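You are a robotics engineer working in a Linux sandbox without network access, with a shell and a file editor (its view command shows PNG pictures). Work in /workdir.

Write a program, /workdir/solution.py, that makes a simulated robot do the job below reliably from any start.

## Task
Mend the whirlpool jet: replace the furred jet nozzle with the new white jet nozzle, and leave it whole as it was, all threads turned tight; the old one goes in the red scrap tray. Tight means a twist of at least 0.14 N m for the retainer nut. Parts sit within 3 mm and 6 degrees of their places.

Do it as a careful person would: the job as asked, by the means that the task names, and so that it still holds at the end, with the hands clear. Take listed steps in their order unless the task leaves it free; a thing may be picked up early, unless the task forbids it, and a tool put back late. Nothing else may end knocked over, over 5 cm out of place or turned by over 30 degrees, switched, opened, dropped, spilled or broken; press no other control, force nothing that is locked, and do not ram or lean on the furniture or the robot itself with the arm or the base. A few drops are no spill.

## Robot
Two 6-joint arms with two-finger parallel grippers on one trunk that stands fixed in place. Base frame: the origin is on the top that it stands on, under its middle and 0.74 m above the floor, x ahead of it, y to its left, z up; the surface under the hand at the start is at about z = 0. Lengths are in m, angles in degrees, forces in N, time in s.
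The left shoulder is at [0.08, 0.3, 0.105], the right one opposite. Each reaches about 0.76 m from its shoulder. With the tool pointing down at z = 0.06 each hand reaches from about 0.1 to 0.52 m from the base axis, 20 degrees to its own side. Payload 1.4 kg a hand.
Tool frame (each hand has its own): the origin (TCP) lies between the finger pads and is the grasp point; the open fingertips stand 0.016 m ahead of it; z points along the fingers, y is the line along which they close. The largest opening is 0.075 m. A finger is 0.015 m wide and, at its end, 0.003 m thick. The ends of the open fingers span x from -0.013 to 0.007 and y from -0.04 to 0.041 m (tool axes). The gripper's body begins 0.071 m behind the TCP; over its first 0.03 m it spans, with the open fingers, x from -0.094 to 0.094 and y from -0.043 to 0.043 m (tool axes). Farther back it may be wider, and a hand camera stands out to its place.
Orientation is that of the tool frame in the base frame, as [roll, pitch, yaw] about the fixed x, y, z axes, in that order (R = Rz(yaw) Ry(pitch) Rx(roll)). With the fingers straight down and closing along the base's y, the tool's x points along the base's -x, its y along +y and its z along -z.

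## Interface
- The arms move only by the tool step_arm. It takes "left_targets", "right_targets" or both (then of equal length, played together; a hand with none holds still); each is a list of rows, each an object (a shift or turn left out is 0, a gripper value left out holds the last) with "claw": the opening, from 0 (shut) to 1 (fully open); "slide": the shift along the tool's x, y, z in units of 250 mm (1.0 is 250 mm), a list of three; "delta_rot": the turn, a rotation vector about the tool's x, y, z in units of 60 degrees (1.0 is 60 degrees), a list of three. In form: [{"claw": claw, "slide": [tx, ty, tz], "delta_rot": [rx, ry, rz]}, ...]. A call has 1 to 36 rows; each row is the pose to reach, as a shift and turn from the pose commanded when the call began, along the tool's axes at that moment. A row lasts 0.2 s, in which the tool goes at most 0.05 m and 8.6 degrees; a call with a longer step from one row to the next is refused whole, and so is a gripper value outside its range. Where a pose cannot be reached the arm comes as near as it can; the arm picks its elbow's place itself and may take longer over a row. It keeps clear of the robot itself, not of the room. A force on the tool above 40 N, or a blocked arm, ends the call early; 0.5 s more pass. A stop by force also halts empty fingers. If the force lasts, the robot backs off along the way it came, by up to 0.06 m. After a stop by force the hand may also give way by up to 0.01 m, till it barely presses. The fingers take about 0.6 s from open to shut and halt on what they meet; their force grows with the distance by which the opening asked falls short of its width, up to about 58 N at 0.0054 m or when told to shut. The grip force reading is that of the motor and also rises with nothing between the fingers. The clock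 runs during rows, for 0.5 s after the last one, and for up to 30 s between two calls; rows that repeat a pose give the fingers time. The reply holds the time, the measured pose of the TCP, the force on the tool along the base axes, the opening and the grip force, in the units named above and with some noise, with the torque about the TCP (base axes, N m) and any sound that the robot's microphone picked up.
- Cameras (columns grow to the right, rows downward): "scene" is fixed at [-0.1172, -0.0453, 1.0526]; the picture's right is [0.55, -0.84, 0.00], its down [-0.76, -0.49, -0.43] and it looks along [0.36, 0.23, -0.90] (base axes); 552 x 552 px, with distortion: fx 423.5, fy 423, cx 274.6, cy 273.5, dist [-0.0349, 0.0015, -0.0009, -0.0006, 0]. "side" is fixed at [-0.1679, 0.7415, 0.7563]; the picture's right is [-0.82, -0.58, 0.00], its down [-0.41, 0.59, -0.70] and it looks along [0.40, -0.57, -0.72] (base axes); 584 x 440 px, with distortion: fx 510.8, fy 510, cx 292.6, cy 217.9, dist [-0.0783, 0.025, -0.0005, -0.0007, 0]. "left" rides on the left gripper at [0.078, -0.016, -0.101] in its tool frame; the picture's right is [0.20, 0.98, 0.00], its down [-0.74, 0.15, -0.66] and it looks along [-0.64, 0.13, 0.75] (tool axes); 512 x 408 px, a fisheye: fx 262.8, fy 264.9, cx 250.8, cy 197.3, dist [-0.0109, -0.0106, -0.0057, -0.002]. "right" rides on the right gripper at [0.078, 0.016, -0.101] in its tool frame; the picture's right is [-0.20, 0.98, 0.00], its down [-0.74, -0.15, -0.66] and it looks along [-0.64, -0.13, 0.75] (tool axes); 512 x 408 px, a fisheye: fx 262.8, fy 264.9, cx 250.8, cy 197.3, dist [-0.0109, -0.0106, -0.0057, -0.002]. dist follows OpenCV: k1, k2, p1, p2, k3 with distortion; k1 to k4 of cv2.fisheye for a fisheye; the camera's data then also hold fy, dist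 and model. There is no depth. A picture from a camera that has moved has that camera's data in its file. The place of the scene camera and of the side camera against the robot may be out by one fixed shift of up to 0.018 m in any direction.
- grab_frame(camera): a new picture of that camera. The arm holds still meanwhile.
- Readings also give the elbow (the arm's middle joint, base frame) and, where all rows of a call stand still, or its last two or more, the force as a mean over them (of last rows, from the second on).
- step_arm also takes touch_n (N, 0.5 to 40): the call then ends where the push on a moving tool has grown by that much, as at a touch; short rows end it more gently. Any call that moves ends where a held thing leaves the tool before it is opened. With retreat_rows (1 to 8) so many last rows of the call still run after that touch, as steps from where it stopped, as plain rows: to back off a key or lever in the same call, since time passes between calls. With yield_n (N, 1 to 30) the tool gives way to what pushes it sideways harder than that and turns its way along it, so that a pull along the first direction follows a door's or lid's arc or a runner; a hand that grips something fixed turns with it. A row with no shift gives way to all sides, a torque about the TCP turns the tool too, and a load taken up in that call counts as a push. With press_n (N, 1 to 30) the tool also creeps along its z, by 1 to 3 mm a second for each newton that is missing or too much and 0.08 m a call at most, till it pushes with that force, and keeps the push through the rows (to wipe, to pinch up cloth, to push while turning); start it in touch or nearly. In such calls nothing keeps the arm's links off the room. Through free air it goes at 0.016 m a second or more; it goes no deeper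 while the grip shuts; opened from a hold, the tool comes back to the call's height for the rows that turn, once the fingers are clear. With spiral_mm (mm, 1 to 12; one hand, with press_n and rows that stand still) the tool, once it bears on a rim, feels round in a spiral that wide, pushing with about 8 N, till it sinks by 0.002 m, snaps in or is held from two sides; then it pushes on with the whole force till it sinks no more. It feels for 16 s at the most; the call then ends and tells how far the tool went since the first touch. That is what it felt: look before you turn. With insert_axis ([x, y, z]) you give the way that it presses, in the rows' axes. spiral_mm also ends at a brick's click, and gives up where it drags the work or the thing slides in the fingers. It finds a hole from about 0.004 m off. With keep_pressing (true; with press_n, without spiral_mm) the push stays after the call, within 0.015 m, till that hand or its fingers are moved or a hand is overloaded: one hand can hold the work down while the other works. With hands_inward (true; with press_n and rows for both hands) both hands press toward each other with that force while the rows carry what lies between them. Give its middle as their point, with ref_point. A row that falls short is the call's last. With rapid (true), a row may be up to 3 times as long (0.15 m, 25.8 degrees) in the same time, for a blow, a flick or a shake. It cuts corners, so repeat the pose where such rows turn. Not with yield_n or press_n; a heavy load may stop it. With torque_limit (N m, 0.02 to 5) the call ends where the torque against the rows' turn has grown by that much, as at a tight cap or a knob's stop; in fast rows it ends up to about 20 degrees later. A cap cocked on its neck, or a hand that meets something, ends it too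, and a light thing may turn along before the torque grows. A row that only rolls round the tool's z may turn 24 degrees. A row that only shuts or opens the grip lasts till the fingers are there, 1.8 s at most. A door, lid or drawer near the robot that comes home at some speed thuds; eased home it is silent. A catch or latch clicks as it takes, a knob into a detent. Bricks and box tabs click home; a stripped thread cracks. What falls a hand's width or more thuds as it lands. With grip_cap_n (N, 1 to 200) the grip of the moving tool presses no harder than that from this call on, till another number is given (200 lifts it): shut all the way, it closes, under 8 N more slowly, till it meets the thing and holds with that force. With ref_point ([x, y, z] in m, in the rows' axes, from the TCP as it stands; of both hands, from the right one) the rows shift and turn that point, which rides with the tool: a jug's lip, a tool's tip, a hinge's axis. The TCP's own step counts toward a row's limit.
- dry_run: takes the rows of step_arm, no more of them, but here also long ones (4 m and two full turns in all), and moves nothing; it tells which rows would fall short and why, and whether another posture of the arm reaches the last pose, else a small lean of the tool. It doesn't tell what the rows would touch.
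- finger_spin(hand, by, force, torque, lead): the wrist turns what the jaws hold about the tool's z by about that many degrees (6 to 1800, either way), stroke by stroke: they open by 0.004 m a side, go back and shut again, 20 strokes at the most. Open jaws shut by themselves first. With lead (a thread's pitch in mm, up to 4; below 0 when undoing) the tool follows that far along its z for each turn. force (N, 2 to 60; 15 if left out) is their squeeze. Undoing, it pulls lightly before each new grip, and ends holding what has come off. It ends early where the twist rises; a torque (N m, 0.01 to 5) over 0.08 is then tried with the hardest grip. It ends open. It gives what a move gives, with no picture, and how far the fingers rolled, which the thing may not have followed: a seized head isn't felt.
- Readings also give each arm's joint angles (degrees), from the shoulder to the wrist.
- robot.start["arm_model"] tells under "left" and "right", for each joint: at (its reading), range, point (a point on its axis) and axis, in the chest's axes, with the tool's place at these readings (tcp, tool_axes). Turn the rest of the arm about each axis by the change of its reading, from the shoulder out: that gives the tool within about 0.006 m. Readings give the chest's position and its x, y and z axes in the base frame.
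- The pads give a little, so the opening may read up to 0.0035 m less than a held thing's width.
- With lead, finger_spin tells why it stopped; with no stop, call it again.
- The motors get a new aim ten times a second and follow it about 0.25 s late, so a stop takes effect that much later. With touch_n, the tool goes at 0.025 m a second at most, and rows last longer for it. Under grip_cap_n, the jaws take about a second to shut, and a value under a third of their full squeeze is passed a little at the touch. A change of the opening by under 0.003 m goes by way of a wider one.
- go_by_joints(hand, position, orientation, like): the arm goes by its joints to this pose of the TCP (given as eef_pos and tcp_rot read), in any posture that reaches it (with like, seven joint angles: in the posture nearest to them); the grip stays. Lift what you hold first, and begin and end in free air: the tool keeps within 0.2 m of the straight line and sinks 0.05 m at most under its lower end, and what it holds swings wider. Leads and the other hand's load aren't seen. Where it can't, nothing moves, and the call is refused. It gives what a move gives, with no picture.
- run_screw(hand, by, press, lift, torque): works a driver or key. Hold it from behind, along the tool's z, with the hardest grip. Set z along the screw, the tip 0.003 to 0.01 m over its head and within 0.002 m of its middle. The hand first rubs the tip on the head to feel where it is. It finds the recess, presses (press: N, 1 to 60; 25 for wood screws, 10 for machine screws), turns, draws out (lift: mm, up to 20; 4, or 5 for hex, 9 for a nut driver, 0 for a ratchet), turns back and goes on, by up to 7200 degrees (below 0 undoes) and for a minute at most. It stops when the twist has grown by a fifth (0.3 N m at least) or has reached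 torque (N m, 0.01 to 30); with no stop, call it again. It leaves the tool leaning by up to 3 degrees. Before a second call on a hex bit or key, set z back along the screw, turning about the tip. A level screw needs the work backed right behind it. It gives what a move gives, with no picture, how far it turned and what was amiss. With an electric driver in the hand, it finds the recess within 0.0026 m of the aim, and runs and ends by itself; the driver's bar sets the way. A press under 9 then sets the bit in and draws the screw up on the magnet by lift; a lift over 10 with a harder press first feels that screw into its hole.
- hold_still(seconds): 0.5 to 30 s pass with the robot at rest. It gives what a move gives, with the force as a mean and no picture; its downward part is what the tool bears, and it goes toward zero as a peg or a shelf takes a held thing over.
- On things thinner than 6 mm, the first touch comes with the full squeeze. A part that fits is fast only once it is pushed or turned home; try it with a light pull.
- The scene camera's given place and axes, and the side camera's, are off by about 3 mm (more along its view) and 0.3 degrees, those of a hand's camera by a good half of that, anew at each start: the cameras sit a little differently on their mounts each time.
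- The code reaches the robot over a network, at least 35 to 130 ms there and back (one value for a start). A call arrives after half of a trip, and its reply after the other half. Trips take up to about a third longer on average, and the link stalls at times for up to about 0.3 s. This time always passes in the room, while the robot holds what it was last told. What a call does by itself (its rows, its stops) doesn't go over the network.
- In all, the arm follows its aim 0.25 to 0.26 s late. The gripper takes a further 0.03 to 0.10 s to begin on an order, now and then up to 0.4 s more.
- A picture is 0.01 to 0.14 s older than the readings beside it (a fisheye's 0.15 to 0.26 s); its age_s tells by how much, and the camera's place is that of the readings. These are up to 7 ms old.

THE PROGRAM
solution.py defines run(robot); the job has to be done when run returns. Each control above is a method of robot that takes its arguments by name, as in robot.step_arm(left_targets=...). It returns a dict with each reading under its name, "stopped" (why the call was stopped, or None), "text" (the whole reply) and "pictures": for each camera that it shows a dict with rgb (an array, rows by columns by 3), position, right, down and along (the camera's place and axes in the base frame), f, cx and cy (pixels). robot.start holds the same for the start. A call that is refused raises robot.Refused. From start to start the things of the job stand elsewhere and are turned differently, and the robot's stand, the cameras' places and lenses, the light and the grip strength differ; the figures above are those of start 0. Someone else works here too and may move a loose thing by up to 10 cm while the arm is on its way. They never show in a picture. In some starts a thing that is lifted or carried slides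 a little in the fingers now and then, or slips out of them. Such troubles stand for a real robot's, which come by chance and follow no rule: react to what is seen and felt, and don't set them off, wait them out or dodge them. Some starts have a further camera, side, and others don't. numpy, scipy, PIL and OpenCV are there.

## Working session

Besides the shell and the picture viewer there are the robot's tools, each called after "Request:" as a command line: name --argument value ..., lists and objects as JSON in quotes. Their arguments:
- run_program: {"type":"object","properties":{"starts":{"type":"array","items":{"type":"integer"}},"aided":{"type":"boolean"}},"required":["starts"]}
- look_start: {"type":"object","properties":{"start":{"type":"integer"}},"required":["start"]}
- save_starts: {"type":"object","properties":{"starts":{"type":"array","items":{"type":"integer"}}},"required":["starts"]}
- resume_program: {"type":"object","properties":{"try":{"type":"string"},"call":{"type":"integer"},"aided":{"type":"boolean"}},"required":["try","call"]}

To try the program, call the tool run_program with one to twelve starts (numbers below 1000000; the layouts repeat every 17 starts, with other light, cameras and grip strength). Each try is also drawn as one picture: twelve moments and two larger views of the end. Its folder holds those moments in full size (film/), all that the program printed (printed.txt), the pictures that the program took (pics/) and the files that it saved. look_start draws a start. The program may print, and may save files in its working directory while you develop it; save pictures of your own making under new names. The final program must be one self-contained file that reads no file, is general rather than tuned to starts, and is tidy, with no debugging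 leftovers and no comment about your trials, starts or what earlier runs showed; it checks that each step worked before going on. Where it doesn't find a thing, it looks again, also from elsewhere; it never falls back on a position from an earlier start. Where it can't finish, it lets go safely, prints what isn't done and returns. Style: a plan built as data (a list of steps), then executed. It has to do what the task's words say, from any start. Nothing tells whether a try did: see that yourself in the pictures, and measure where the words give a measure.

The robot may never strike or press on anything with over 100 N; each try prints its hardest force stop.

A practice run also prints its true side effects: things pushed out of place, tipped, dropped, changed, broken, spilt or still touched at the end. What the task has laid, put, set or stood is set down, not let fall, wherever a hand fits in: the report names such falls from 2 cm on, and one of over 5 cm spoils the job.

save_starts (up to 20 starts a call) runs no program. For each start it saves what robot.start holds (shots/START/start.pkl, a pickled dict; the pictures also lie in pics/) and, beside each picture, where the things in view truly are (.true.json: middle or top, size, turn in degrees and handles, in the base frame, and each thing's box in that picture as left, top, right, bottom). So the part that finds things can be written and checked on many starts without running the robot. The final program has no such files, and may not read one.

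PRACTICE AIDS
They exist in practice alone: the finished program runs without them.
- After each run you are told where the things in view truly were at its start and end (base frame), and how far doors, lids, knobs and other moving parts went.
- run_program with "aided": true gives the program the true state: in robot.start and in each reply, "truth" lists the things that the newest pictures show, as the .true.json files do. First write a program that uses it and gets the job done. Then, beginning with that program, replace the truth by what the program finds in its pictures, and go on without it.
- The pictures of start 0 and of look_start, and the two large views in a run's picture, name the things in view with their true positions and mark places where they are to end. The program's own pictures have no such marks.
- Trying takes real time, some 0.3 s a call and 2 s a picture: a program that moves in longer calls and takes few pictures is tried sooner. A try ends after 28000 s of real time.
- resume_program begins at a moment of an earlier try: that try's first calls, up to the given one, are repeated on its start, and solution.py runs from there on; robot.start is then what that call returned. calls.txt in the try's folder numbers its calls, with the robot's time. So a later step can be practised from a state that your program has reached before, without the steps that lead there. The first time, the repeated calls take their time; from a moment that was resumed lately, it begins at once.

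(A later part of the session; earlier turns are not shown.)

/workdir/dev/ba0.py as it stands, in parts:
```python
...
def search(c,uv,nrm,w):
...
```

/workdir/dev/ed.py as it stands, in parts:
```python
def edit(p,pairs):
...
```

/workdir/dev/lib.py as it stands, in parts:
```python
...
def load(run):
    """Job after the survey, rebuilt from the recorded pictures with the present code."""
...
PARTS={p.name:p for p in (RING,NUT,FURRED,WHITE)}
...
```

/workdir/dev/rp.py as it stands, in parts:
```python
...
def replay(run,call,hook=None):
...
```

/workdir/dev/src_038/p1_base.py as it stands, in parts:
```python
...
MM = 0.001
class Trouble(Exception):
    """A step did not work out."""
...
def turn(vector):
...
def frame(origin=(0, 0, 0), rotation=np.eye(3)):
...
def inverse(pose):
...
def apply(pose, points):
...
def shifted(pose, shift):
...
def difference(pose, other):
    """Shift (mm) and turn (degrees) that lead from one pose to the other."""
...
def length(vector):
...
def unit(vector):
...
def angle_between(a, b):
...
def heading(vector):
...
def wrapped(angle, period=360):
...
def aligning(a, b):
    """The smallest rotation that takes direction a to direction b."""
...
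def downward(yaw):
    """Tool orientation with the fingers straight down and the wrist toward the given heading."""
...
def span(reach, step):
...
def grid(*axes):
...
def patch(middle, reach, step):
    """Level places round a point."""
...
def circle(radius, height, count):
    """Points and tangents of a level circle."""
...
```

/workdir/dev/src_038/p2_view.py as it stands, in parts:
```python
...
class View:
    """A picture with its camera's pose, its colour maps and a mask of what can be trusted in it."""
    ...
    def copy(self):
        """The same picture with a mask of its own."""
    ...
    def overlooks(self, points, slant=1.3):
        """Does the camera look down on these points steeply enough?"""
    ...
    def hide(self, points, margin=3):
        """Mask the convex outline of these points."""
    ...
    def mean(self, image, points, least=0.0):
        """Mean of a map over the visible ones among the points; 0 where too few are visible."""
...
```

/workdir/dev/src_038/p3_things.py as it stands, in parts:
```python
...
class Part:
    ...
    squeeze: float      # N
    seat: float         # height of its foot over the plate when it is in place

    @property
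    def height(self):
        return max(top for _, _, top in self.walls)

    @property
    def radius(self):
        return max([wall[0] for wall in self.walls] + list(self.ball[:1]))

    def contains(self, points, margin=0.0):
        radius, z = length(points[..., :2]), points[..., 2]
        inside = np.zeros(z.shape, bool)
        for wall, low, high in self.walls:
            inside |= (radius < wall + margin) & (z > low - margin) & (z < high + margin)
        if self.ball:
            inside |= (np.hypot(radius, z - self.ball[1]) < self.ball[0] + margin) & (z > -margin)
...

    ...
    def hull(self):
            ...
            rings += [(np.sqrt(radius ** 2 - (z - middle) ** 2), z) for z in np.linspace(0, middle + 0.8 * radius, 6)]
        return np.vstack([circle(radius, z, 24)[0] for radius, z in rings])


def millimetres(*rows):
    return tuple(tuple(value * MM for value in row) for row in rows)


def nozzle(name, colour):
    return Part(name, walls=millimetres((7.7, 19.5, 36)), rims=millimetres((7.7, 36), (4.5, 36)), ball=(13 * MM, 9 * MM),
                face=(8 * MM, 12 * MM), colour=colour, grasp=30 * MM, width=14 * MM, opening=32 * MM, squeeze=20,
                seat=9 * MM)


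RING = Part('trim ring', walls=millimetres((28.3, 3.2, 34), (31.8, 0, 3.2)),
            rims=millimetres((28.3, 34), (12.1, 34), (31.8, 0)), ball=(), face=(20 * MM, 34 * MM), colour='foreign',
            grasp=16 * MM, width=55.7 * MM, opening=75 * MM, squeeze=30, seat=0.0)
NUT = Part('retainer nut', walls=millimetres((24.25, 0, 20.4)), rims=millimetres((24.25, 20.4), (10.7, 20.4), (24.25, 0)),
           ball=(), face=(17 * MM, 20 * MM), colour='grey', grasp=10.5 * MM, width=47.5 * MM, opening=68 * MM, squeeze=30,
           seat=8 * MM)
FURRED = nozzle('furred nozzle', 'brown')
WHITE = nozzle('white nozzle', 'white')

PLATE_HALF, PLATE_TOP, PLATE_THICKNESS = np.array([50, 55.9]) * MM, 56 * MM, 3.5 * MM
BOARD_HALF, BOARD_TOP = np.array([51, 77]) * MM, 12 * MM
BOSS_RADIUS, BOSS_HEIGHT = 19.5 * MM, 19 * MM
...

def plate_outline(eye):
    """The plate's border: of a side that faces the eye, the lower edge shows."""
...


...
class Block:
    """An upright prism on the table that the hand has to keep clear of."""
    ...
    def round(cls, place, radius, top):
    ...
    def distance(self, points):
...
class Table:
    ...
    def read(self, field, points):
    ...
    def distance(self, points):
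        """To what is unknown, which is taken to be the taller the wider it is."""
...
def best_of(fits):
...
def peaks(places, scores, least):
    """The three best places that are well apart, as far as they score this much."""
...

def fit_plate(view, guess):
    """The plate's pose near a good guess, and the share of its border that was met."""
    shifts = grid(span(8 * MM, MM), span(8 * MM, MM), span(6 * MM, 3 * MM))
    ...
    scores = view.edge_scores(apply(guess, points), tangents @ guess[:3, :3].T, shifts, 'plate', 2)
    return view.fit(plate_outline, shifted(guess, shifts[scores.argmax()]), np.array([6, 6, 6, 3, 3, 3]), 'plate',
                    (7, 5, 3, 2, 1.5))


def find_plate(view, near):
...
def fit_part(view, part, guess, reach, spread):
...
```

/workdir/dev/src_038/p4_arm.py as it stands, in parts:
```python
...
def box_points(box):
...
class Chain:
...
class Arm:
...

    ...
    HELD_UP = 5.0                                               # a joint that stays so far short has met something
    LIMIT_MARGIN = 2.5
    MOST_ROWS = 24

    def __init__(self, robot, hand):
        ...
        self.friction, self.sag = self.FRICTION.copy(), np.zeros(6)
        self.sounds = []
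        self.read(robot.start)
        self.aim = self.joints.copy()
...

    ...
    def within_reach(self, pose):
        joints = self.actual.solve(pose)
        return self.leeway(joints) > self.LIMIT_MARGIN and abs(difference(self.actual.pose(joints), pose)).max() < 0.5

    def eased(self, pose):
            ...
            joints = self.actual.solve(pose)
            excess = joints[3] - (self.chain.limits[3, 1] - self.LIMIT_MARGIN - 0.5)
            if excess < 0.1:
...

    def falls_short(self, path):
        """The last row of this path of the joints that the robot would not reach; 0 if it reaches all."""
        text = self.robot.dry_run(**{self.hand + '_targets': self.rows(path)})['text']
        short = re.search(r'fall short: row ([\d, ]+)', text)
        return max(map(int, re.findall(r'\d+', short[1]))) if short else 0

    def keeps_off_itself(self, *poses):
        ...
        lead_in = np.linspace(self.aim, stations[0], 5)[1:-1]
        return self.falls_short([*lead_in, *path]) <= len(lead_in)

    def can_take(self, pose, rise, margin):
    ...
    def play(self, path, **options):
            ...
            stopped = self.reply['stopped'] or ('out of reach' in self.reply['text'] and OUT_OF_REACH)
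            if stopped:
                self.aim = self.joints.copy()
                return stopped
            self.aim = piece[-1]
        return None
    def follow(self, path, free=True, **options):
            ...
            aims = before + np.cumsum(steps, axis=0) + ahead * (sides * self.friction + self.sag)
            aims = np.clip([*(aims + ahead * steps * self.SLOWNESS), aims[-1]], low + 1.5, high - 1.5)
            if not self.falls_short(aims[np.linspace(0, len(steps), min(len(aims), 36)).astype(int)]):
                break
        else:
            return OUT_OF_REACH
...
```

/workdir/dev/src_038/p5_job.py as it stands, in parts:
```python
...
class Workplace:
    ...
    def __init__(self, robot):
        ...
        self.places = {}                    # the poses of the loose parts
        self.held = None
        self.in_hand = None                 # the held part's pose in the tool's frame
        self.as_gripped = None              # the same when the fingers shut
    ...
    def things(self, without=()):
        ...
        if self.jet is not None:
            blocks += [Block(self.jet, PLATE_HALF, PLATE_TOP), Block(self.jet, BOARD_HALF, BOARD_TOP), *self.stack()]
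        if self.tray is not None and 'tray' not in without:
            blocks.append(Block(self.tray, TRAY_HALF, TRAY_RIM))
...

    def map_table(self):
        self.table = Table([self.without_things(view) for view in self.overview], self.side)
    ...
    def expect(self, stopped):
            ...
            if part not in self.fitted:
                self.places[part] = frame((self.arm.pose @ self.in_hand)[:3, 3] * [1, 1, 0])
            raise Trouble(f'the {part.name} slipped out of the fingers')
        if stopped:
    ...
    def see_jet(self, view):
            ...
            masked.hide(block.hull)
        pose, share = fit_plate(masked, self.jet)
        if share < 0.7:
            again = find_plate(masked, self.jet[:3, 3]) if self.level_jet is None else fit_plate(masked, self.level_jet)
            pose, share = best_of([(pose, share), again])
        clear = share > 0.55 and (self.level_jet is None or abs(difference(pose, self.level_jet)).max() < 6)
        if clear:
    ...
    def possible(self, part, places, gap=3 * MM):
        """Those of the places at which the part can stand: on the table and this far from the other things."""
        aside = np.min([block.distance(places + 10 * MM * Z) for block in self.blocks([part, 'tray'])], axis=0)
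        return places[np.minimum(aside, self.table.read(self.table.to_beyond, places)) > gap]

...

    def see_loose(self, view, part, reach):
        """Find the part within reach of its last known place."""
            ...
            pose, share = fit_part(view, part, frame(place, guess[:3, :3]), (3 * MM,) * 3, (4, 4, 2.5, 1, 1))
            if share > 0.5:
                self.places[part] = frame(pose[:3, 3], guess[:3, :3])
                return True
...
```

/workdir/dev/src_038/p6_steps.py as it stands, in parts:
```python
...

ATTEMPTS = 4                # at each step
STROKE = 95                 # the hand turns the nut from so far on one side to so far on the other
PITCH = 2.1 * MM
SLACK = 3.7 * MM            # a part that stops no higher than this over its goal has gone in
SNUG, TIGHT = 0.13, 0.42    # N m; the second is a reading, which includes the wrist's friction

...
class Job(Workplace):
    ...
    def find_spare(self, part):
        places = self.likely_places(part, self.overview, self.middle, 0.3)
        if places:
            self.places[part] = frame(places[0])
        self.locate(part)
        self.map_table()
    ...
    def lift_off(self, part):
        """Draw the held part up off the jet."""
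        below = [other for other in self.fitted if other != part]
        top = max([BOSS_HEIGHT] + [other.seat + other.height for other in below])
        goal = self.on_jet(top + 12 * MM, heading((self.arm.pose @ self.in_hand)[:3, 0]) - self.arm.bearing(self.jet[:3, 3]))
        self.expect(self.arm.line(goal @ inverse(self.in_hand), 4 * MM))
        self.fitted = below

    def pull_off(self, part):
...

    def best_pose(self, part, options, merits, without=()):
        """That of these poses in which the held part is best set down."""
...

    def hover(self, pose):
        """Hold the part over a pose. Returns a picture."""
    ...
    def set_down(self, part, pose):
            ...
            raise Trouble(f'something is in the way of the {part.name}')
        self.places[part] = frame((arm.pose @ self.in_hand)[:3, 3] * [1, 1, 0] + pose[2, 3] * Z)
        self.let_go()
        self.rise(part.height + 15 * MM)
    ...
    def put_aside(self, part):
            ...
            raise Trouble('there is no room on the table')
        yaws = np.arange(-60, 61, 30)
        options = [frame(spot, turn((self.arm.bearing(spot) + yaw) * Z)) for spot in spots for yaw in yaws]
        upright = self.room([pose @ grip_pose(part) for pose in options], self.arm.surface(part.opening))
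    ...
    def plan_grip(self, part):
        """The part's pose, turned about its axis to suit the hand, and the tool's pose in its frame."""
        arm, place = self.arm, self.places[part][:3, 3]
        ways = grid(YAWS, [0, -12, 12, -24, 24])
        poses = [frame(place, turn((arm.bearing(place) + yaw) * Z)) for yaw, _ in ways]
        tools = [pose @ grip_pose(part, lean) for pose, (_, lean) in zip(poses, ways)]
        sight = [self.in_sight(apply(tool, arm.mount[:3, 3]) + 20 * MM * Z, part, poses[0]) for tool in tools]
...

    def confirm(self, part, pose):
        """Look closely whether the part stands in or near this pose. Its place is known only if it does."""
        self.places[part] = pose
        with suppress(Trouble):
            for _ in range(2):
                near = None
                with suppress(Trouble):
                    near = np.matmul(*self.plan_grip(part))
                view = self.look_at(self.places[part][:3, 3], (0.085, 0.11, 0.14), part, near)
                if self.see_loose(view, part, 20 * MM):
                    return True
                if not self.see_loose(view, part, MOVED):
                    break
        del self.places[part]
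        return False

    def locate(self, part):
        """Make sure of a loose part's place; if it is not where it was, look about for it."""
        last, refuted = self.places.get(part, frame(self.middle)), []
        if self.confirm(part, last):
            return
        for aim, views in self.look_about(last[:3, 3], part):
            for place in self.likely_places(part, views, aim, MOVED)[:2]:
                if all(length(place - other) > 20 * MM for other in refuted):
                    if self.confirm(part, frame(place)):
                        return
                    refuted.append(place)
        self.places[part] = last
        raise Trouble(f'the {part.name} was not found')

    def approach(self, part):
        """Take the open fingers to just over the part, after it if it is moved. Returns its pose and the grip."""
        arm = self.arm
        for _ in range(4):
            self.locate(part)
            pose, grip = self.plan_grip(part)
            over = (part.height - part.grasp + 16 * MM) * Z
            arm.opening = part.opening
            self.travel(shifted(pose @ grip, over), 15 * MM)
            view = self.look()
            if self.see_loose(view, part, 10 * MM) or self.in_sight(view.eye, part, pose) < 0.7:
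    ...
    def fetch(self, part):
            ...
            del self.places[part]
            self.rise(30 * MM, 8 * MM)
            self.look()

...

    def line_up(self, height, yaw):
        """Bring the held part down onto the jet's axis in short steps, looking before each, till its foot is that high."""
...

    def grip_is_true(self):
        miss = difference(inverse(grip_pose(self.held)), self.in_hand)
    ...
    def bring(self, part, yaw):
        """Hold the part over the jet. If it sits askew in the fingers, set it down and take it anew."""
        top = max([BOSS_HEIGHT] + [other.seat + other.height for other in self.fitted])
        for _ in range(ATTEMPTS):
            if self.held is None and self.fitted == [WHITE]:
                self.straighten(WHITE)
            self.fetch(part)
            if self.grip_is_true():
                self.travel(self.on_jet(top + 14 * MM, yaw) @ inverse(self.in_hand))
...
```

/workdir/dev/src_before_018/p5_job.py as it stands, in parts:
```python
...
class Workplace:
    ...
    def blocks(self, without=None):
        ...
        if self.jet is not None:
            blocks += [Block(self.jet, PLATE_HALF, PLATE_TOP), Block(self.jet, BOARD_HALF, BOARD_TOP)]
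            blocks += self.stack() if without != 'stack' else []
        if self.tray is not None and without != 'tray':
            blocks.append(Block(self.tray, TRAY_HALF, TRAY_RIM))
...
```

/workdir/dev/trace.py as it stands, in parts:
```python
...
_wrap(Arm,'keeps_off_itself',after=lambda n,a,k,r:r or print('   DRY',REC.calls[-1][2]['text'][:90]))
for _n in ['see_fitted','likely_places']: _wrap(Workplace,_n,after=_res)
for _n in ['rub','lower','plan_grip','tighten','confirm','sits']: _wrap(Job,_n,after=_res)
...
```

```bash
cd /workdir && cat dev/harness.py; python3 - <<'E'
exec(open('dev/ed.py').read())
edit('src/p4_arm.py',[
("    LIMIT_MARGIN = 2.5\n",""),
("        self.sounds = []\n","        self.margin = 2.5                       # that the joints keep from their stops\n        self.sounds = []\n"),
("self.leeway(joints) > self.LIMIT_MARGIN and","self.leeway(joints) > self.margin and"),
("self.chain.limits[3, 1] - self.LIMIT_MARGIN - 0.5","self.chain.limits[3, 1] - self.margin - 0.5"),
('''    def falls_short(self, path):
        """The last row of this path of the joints that the robot would not reach; 0 if it reaches all."""
        text = self.robot.dry_run(**{self.hand + '_targets': self.rows(path)})['text']
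        short = re.search(r'fall short: row ([\\d, ]+)', text)
        return max(map(int, re.findall(r'\\d+', short[1]))) if short else 0
''','''    def rehearse(self, path):
        """What the robot says of this path of the joints, without moving."""
        return self.robot.dry_run(**{self.hand + '_targets': self.rows(path)})['text']

    def heed(self, report):
        """Where a joint's aim has met its stop after all, keep further off the stops from now on."""
        if 'at its end' in report:
            self.margin = min(self.margin + 1.5, 9)
'''),
("        return self.falls_short([*lead_in, *path]) <= len(lead_in)\n",
 "        short = re.search(r'fall short: row ([\\d, ]+)', self.rehearse([*lead_in, *path]))\n        return not short or max(map(int, re.findall(r'\\d+', short[1]))) <= len(lead_in)\n"),
("            if stopped:\n                self.aim = self.joints.copy()\n","            if stopped:\n                self.heed(self.reply['text'])\n                self.aim = self.joints.copy()\n"),
('''aims[-1]], low + 1.5, high - 1.5)
            if not self.falls_short(aims[np.linspace(0, len(steps), min(len(aims), 36)).astype(int)]):
                break
''','''aims[-1]], low + self.margin - 1, high - self.margin + 1)
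            report = self.rehearse(aims[np.linspace(0, len(steps), min(len(aims), 36)).astype(int)])
            if 'fall short' not in report:
                break
            self.heed(report)
'''),
])
edit('src/p3_things.py',[
('''def fit_plate(view, guess):
    """The plate's pose near a good guess, and the share of its border that was met."""''','''def fit_plate(view, guess, tilt=3.0):
    """The plate's pose near a good guess, which may be tilted by about so much, and the share of its border that was met."""'''),
('''    return view.fit(plate_outline, shifted(guess, shifts[scores.argmax()]), np.array([6, 6, 6, 3, 3, 3]), 'plate',
                    (7, 5, 3, 2, 1.5))''','''    return view.fit(plate_outline, shifted(guess, shifts[scores.argmax()]), np.array([6, 6, 6, tilt, tilt, 3]), 'plate',
                    (7, 5, 3, 2, 1.5))'''),
("    seat: float         # height of its foot over the plate when it is in place\n","    seat: float         # height of its foot over the plate when it is in place\n    parallax: float     # held over the jet, it is so much nearer to the hand's camera than it shows\n"),
("                seat=9 * MM)","                seat=9 * MM, parallax=0.6 * MM)"),
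("squeeze=30, seat=0.0)","squeeze=30, seat=0.0, parallax=0.0)"),
("           seat=8 * MM)","           seat=8 * MM, parallax=0.8 * MM)"),
])
edit('src/p5_job.py',[
('''        pose, share = fit_plate(masked, self.jet)
        if share < 0.7:
            again = find_plate(masked, self.jet[:3, 3]) if self.level_jet is None else fit_plate(masked, self.level_jet)
            pose, share = best_of([(pose, share), again])
''','''        if self.level_jet is None:
            pose, share = best_of([fit_plate(masked, self.jet), find_plate(masked, self.jet[:3, 3])])
        else:
            pose, share = fit_plate(masked, self.level_jet, 1.0)
'''),
])
edit('src/p6_steps.py',[
("ATTEMPTS = 4                # at each step\n","ATTEMPTS = 6                # at each step\n"),
("SNUG, TIGHT =","AIMS = np.array([0 * X, 0 * X, Y, -Y, X, -X]) * MM      # beside the jet's axis, for one try after the other\nSNUG, TIGHT ="),
(("    def line_up(self","    def grip_is_true"),'''    def line_up(self, height, yaw, aim):
        """Bring the held part down over the jet in short steps, looking before each, till its foot is that high."""
        for _ in range(3):
            for above in (9 * MM, 4 * MM, 0):
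                self.expect(self.arm.line(self.on_jet(height + above, yaw) @ aim @ inverse(self.in_hand), 3 * MM))
                self.see_jet(self.look())
            miss = difference(self.arm.pose @ self.in_hand, self.on_jet(height, yaw) @ aim)
            if not self.grip_is_true():
                raise Trouble(f'the {self.held.name} has shifted in the fingers')
            if length(miss[:2]) < 1.2 and length(miss[3:5]) < 1.5:
                break

'''),
('''        for _ in range(ATTEMPTS):
            self.line_up(entry + 3 * MM, yaw)
            self.arm.sounds.clear()
            goal = self.on_jet(depth, yaw) @ inverse(self.in_hand)
''','''        for aim in map(frame, AIMS + part.parallax * X):
            self.line_up(entry + 3 * MM, yaw, aim)
            self.arm.sounds.clear()
            goal = self.on_jet(depth, yaw) @ aim @ inverse(self.in_hand)
'''),
])
E
cat > /tmp/t5.py <<'E'
import sys; sys.path.insert(0,'/workdir/dev')
from lib import *
from collections import defaultdict
res=defaultdict(list)
for f in sorted(glob.glob('/workdir/data4/*.pkl')):
    for n,d in pickle.load(open(f,'rb')):
        part=PARTS[n]; m=View(d['lens'],d['pose']); m.clear=d['masked']
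        J,share=fit_plate(m,d['level'],1.0); held=d['tool']@d['in_hand']
        rel=aligning(J[:3,2],Z)@(apply(held,part.height/2*Z)-J[:3,3])
        err=d['truth']-rel*1000; x=unit(d['tool'][:3,0]*[1,1,0])
        res[n].append([err@x-part.parallax*1000,err@np.cross(Z,x),share,abs(difference(J,d['level'])).max()])
for n,l in res.items(): l=np.array(l); print(n,len(l),'mean',l.mean(0),'sd',l.std(0),'min',l.min(0),'max',l.max(0))
E
python3 /tmp/t5.py
```

```text
# ---- development harness ----
import pickle as _pk, sys as _sys, traceback as _tb
class _Rec:
    def __init__(s,robot,past):
        s.robot=robot; s.Refused=robot.Refused; s.past=past; s.calls=[past[0] if past else ('start',{},robot.start)]; s.start=s.calls[0][2]
    def __getattr__(s,name):
        def f(**kw):
            i=len(s.calls)
            if i<len(s.past):
                if s.past[i][0]!=name: raise RuntimeError('replay differs at %d: %s %s'%(i,name,s.past[i][0]))
                o=s.past[i][2]
            else: o=getattr(s.robot,name)(**kw)
            s.calls.append((name,kw,o)); return o
        return f
_run=run
def run(robot):
    global REC
    past=[]
    for name,call in RESUME or []:
        past=_pk.load(open('/workdir/runs/%s/calls.pkl'%name,'rb'))[:call+1]
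        if np.abs(np.array(past[-1][2].get('left_eef_pos',9))-robot.start['left_eef_pos']).max()<0.002 and abs(past[-1][2]['t']-robot.start['t'])<3: break
    else:
        if RESUME: raise RuntimeError('no record fits')
    REC=r=_Rec(robot,past); out=_sys.stdout; f=open('log.txt','w',buffering=1)
    class W:
        new=True
        def write(s,t):
            if s.new and t: f.write('[%d] '%(len(r.calls)-1))
            f.write(t); s.new=t.endswith('\n')
        def flush(s): pass
    _sys.stdout=W()
    try: _run(r)
    except Exception: _tb.print_exc(file=f); _tb.print_exc(limit=-2,file=out)
    finally:
        _sys.stdout=out; f.close(); _pk.dump(r.calls,open('calls.pkl','wb'))
white nozzle 77 mean [ 0.1  -0.04  0.94  0.81] sd [0.67 0.45 0.03 0.4 ] min [-1.4  -1.1   0.86  0.17] max [1.59 0.93 0.98 1.95]
retainer nut 67 mean [0.15 0.51 0.96 0.81] sd [0.41 0.37 0.02 0.34] min [-1.11 -0.45  0.88  0.23] max [1.21 1.26 0.98 1.7 ]
trim ring 61 mean [-0.   -0.06  0.92  0.6 ] sd [0.3  0.36 0.04 0.34] min [-0.71 -0.76  0.83  0.18] max [0.59 0.85 0.97 1.91]
```

```bash
cd /workdir && cp -r src dev/src_pre_drop && python3 - <<'E'
exec(open('dev/ed.py').read())
edit('src/p3_things.py',[
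('''        return np.vstack([circle(radius, z, 24)[0] for radius, z in rings])
''','''        return np.vstack([circle(radius, z, 24)[0] for radius, z in rings])

    def tipped(self, angle):
        """Its pose on a level floor when it is tipped about y by this angle."""
        rotation = turn(angle * Y)
        return frame(-(self.hull @ rotation[2]).min() * Z, rotation)

    @property
    def stances(self):
        """The poses in which it can rest on a level floor."""
        lying = [frame(rotation=turn(yaw * Z)) @ self.tipped(LYING) for yaw in range(0, 360, 15)]
        return [frame(), *lying] if self.ball else [frame()]
'''),
("rims=millimetres((7.7, 36), (4.5, 36)), ball=(13 * MM, 9 * MM),\n                face=(8 * MM, 12 * MM), colour=colour, grasp=30 * MM, width=14 * MM, opening=32 * MM, squeeze=20,\n                seat=9 * MM, parallax=0.6 * MM)",
 "rims=millimetres((7.7, 36), (4.5, 36)), ball=(13 * MM, 9 * MM),\n                face=(8 * MM, 12 * MM), colour=colour, grasp=30 * MM, width=14 * MM, opening=32 * MM, squeeze=20,\n                seat=9 * MM, parallax=0.6 * MM)"),
("WHITE = nozzle('white nozzle', 'white')\n","WHITE = nozzle('white nozzle', 'white')\nLYING = 102             # a nozzle that lies on its side is tipped by so much\n"),
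('''def plate_outline(eye):''','''def lies(pose):
    return pose[2, 2] < 0.5


def plate_outline(eye):'''),
])
edit('src/p5_job.py',[
("        self.held = None\n        self.in_hand","        self.dropped = set()                # the loose parts that may have come to rest any way up\n        self.held = None\n        self.in_hand"),
('''            blocks += [Block(self.jet, PLATE_HALF, PLATE_TOP), Block(self.jet, BOARD_HALF, BOARD_TOP), *self.stack()]
''','''            blocks += [Block(self.jet, PLATE_HALF, PLATE_TOP), Block(self.jet, BOARD_HALF, BOARD_TOP)]
            blocks += [] if 'stack' in without else self.stack()
'''),
('''    def map_table(self):''','''    def floor(self, part, place):
        """The height of the highest thing under a part that is held over this place."""
        below = [block for block in self.things([part, 'tray']) if block.distance(place * [1, 1, 0]) < 0.7 * part.radius]
        return max([block.top for block in below], default=0.0)

    def map_table(self):'''),
('''                self.places[part] = frame((self.arm.pose @ self.in_hand)[:3, 3] * [1, 1, 0])
''','''                place = (self.arm.pose @ self.in_hand)[:3, 3] * [1, 1, 0]
                self.places[part] = frame(place + self.floor(part, place) * Z)
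                self.dropped.add(part)
'''),
("for block in self.blocks([part, 'tray'])], axis=0)\n        return places","for block in self.blocks([part, 'tray', 'stack'])], axis=0)\n        return places"),
(("    def see_loose(self, view, part, reach):","            if share > 0.5:"),'''    def fallen_poses(self, part, view, around):
        """How a dropped part rests, if it shows: standing or lying on the table or the plate, or askew on the jet."""
        floors = np.vstack([self.possible(part, patch(around * [1, 1, 0], MOVED, 3 * MM)),
                            apply(self.jet, grid(*[span(half, 3 * MM) for half in PLATE_HALF], [0.0]))])
        floors = floors[view.overlooks(floors)]
        stack = apply(self.jet, grid(span(12, 3), span(12, 3), np.arange(0, 42, 3)) * MM)
        options = [(stance[:3, :3], floors + stance[:3, 3]) for stance in part.stances]
        guesses = []
        for rotation, places in options + [(turn(tilt), stack) for tilt in patch(0, 24, 12)]:
            scores = part_scores(view, part, rotation, places, 2)
            guesses += [(frame(place, rotation), scores.max()) for place in peaks(places, scores, 0.3)[:1]]
        fits = [fit_part(view, part, guess, (3 * MM,) * 3, (4, 4, 4, 6, 6))
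                for guess, _ in sorted(guesses, key=lambda guess: -guess[1])[:6]]
        return [pose for pose, share in sorted(fits, key=lambda fit: -fit[1])[:1] if share > 0.4]

    def see_loose(self, view, part, reach):
        """Find the part within reach of its last known place."""
        guess = self.places[part]
        on_table = guess[2, 3] < 0.7 * PLATE_TOP
        if on_table and self.in_sight(view.eye, part, guess) < 1:
            view = view.copy()
            view.hide(Block(self.jet, PLATE_HALF, PLATE_TOP).hull, 2)
        places = self.possible(part, patch(guess[:3, 3], reach, 1.5 * MM))
        for place in peaks(places, part_scores(view, part, guess[:3, :3], places, 2), 0.2):
            pose, share = fit_part(view, part, frame(place, guess[:3, :3]), (3 * MM,) * 3, (4, 4, 2.5, 1, 1))
'''),
("            if share > 0.5:\n                self.places[part]","            if share > (0.5 if on_table else 0.4):\n                self.places[part]"),
])
edit('src/p6_steps.py',[
('''        if places:
            self.places[part] = frame(places[0])
''','''        self.places[part] = frame(places[0] if places else self.middle)
'''),
('''        below = [other for other in self.fitted if other != part]
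        top = max([BOSS_HEIGHT] + [other.seat + other.height for other in below])
        goal = self.on_jet(top + 12 * MM, heading((self.arm.pose @ self.in_hand)[:3, 0]) - self.arm.bearing(self.jet[:3, 3]))
        self.expect(self.arm.line(goal @ inverse(self.in_hand), 4 * MM))
        self.fitted = below
''','''        self.fitted.remove(part)
        yaw = heading((self.arm.pose @ self.in_hand)[:3, 0]) - self.arm.bearing(self.middle)
        goal = self.on_jet(self.floor(part, self.middle) - PLATE_TOP + 12 * MM, yaw)
        self.expect(self.arm.line(goal @ inverse(self.in_hand), 4 * MM))
'''),
("        top = max([BOSS_HEIGHT] + [other.seat + other.height for other in self.fitted])\n","        top = self.floor(part, self.middle) - PLATE_TOP\n"),
(("    def best_pose(self","    def hover("),'''    @property
    def lean(self):
        """How far the tool leans from the axis of the part that it holds."""
        along = inverse(self.in_hand)[:3, 2]
        return np.degrees(np.arctan2(-along[0], -along[2]))

    def best_pose(self, part, options, merits, without=()):
        """That of these upright poses in which the held part is best set down, tipped as far as the grip demands."""
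        tip = LYING if abs(self.lean) > 80 else max(0, abs(self.lean) - STEEPEST)
        options = [pose @ part.tipped(-np.sign(self.lean) * tip) for pose in options]
        tools = [pose @ inverse(self.in_hand) for pose in options]
        return options[self.choose(tools, merits, self.arm.surface(part.opening), without, 0.08)]

'''),
('''        self.places[part] = frame((arm.pose @ self.in_hand)[:3, 3] * [1, 1, 0] + pose[2, 3] * Z)
''','''        place = (arm.pose @ self.in_hand)[:3, 3] * [1, 1, 0] + pose[2, 3] * Z
        self.places[part] = frame(place, pose[:3, :3]) if lies(pose) else frame(place)
'''),
("        yaws = np.arange(-60, 61, 30)\n","        yaws = np.arange(-60, 61, 30) if abs(self.lean) < STEEPEST else np.array([-110, -90, -70, 70, 90, 110])\n"),
('''        arm, place = self.arm, self.places[part][:3, 3]
        ways = grid(YAWS, [0, -12, 12, -24, 24])
        poses = [frame(place, turn((arm.bearing(place) + yaw) * Z)) for yaw, _ in ways]
''','''        arm, (axis, place) = self.arm, self.places[part][:3, 2:].T
        ways = grid(YAWS, [0, -12, 12, -24, 24])
        if lies(self.places[part]):
            ways = np.array([(wrapped(heading(side * axis) - arm.bearing(place)), side * (slant - LYING))
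                             for side in (1, -1) for slant in ([0] if part == FURRED else [0, 38])])
        poses = [frame(place, aligning(Z, axis) @ turn((arm.bearing(place) + yaw) * Z)) for yaw, _ in ways]
'''),
(("    def confirm(self, part, pose):","    def approach(self, part):"),'''    def confirm(self, part, pose):
        """Look closely whether the part rests in or near this pose, and note where."""
        last, self.places[part] = self.places[part], pose
        with suppress(Trouble):
            for _ in range(2):
                near, place = None, self.places[part][:3, 3]
                with suppress(Trouble):
                    near = np.matmul(*self.plan_grip(part))
                view = self.look_at(place, np.array([0.085, 0.11, 0.14]) + 0.8 * place[2], part, near)
                if self.see_loose(view, part, 20 * MM):
                    return True
                if not self.see_loose(view, part, MOVED):
                    break
        self.places[part] = last
        return False

    def candidates(self, part):
        """Poses in which a loose part may be, from its last place outward."""
        last = self.places[part][:3, 3]
        if part in self.dropped:
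            for yaw in (0, 70, -70):
                with suppress(Trouble):
                    side = frame(rotation=downward(self.arm.bearing(last) + yaw))
                    yield from self.fallen_poses(part, self.look_at(last, np.array([0.12, 0.15]) + 0.4 * last[2], part, side), last)
        else:
            yield self.places[part]
        for aim, views in self.look_about(last, part):
            yield from map(frame, self.likely_places(part, views, aim, MOVED)[:2])
            if part in self.dropped:
                yield from self.fallen_poses(part, views[0], aim)

    def locate(self, part):
        """Make sure of a loose part's place; if it is not where it was, look about for it."""
        refuted = []
        for pose in self.candidates(part):
            if all(length(pose[:3, 3] - other[:3, 3]) > 20 * MM or pose[:3, 2] @ other[:3, 2] < 0.95 for other in refuted):
                if self.confirm(part, pose):
                    self.dropped.discard(part)
                    return
                refuted.append(pose)
        self.dropped.add(part)
        raise Trouble(f'the {part.name} was not found')

'''),
("            self.rise(30 * MM, 8 * MM)\n","            self.rise(max(30 * MM, self.floor(part, pose[:3, 3]) + 12 * MM - pose[2, 3]), 8 * MM)\n"),
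("SNUG, TIGHT =","STEEPEST = 47               # the most that the tool leans to stand a part on the table\nSNUG, TIGHT ="),
])
E
cat > dev/drop.py <<'E'

# ---- development: deliberate drops, to practise the recovery ----
import os as _os
_SCEN=SCENARIOS[0]
for _i in range(len(SCENARIOS)):
    try: _os.mkdir('/workdir/dev/claims/%d'%_i); _SCEN=SCENARIOS[_i]; break
    except FileExistsError: pass
_todo=list(_SCEN)
def _maybe(job,when,part):
    for e in _todo:
        if e[0]==when and e[1]==part.name[:1]:
            _todo.remove(e); a=job.arm; shift,tilt=np.array(e[2])*MM,e[3]
            p=a.pose; a.line(frame(p[:3,3]+p[:3,:3]@(shift*[1,1,-1]),p[:3,:3]@turn(tilt*Y)),10*MM)
            print('DROP',e); a.set_fingers(min(0.075,part.width+(16 if part.ball else 8)*MM),3); a.set_fingers(0.0,5)
            print('  fell to',[(t['centre'],t['tilt']) for t in a.reply.get('truth',[]) if part.name.split()[0] in t['name']])
            job.expect(None); return
_lift,_fetch=Job.lift_off,Job.fetch
def _l(job,part): _lift(job,part); _maybe(job,'lift',part)
def _f(job,part):
    had=job.held==part; _fetch(job,part)
    if not had: _maybe(job,'fetch',part)
Job.lift_off,Job.fetch=_l,_f
E
cat > dev/scen.py <<'E'

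SCENARIOS=[
 [('lift','t',(0,0,0),0),('lift','r',(0,0,0),0),('lift','f',(0,0,0),0),('fetch','w',(0,0,0),0),('fetch','w',(0,0,20),0)],
 [('lift','t',(3,0,5),0),('lift','r',(3,0,0),0),('lift','f',(5,0,0),0),('fetch','w',(0,0,0),-45)],
 [('lift','t',(-6,2,10),0),('lift','r',(-6,0,0),0),('lift','f',(-12,0,5),0),('fetch','w',(0,0,0),8),('fetch','w',(0,0,50),0)],
 [('lift','f',(0,30,10),0),('fetch','w',(0,0,10),-40)],
]
E
sed -i "s/for _n in \['see_fitted','likely_places'\]/for _n in ['see_fitted','likely_places','fallen_poses']/" dev/trace.py
cat > /tmp/t.py <<'E'
import sys; sys.path.insert(0,'/workdir/dev')
from rp import *
job,past=replay('038_79',104)
for lean in (-102,-64,0,20,64,102):
    job.in_hand=inverse(grip_pose(WHITE,lean)); L=job.lean
    tip=LYING if abs(L)>80 else max(0,abs(L)-STEEPEST); p=WHITE.tipped(-np.sign(L)*tip); t=p@inverse(job.in_hand)
    print(lean,round(L),p[:3,3]*1000,'tool tilt',round(angle_between(-t[:3,2],Z)),'lowest',(apply(t,job.arm.surface(0.032))[:,2].min()*1000).round(1), (apply(t,box_points(PALM))[:,2].min()*1000).round(1))
job.arm.keeps_off_itself=lambda *p: True
job.held=None
for st in WHITE.stances[1::3]:
    job.places[WHITE]=frame([0.25,0.15,0])@st
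    try:
        pose,grip=job.plan_grip(WHITE); t=pose@grip
        print(round(heading(st[:3,2])-job.arm.bearing(pose[:3,3])),'tool tilt',round(angle_between(-t[:3,2],Z)),'y.z %.2f'%t[2,1],job.arm.actual.solve(t).round(),(apply(t,job.arm.surface(0.032))[:,2].min()*1000).round(1),(apply(t,box_points(PALM))[:,2].min()*1000).round(1))
    except Trouble as e: print(e)
print(patch(0,24,12))
E
python3 /tmp/t.py
```

```text
-102 -102 [ 0.    0.   15.02] tool tilt 0 lowest 3.3 84.8
-64 -64 [0.   0.   2.74] tool tilt 47 lowest 22.6 75.2
0 0 [-0. -0. -0.] tool tilt 0 lowest 24.5 106.0
20 20 [-0. -0. -0.] tool tilt 20 lowest 22.6 69.3
64 64 [0.   0.   2.74] tool tilt 47 lowest 14.5 14.5
102 102 [ 0.    0.   15.02] tool tilt 0 lowest 3.3 84.8
the hand has no room there
the hand has no room there
the hand has no room there
172 tool tilt 38 y.z -0.00 [ 31. -39. 161.  22.  79. -12.] 0.1 61.9
217 tool tilt 38 y.z -0.00 [ 59. -24. 152.  30. 119.  51.] 0.1 61.9
-98 tool tilt 0 y.z 0.00 [ 55.  -1. 131.  51.  88. -82.] 3.3 84.8
-53 tool tilt 0 y.z 0.00 [ 49.   9. 120.  51.  88. -43.] 3.3 84.8
-8 tool tilt 0 y.z 0.00 [ 39.  14. 114.  52.  88.  -7.] 3.3 84.8
[[-24.   0.   0.]
 [-12. -12.   0.]
 [-12.   0.   0.]
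 [-12.  12.   0.]
 [  0. -24.   0.]
 [  0. -12.   0.]
 [  0.   0.   0.]
 [  0.  12.   0.]
 [  0.  24.   0.]
 [ 12. -12.   0.]
 [ 12.   0.   0.]
 [ 12.  12.   0.]
 [ 24.   0.   0.]]
```

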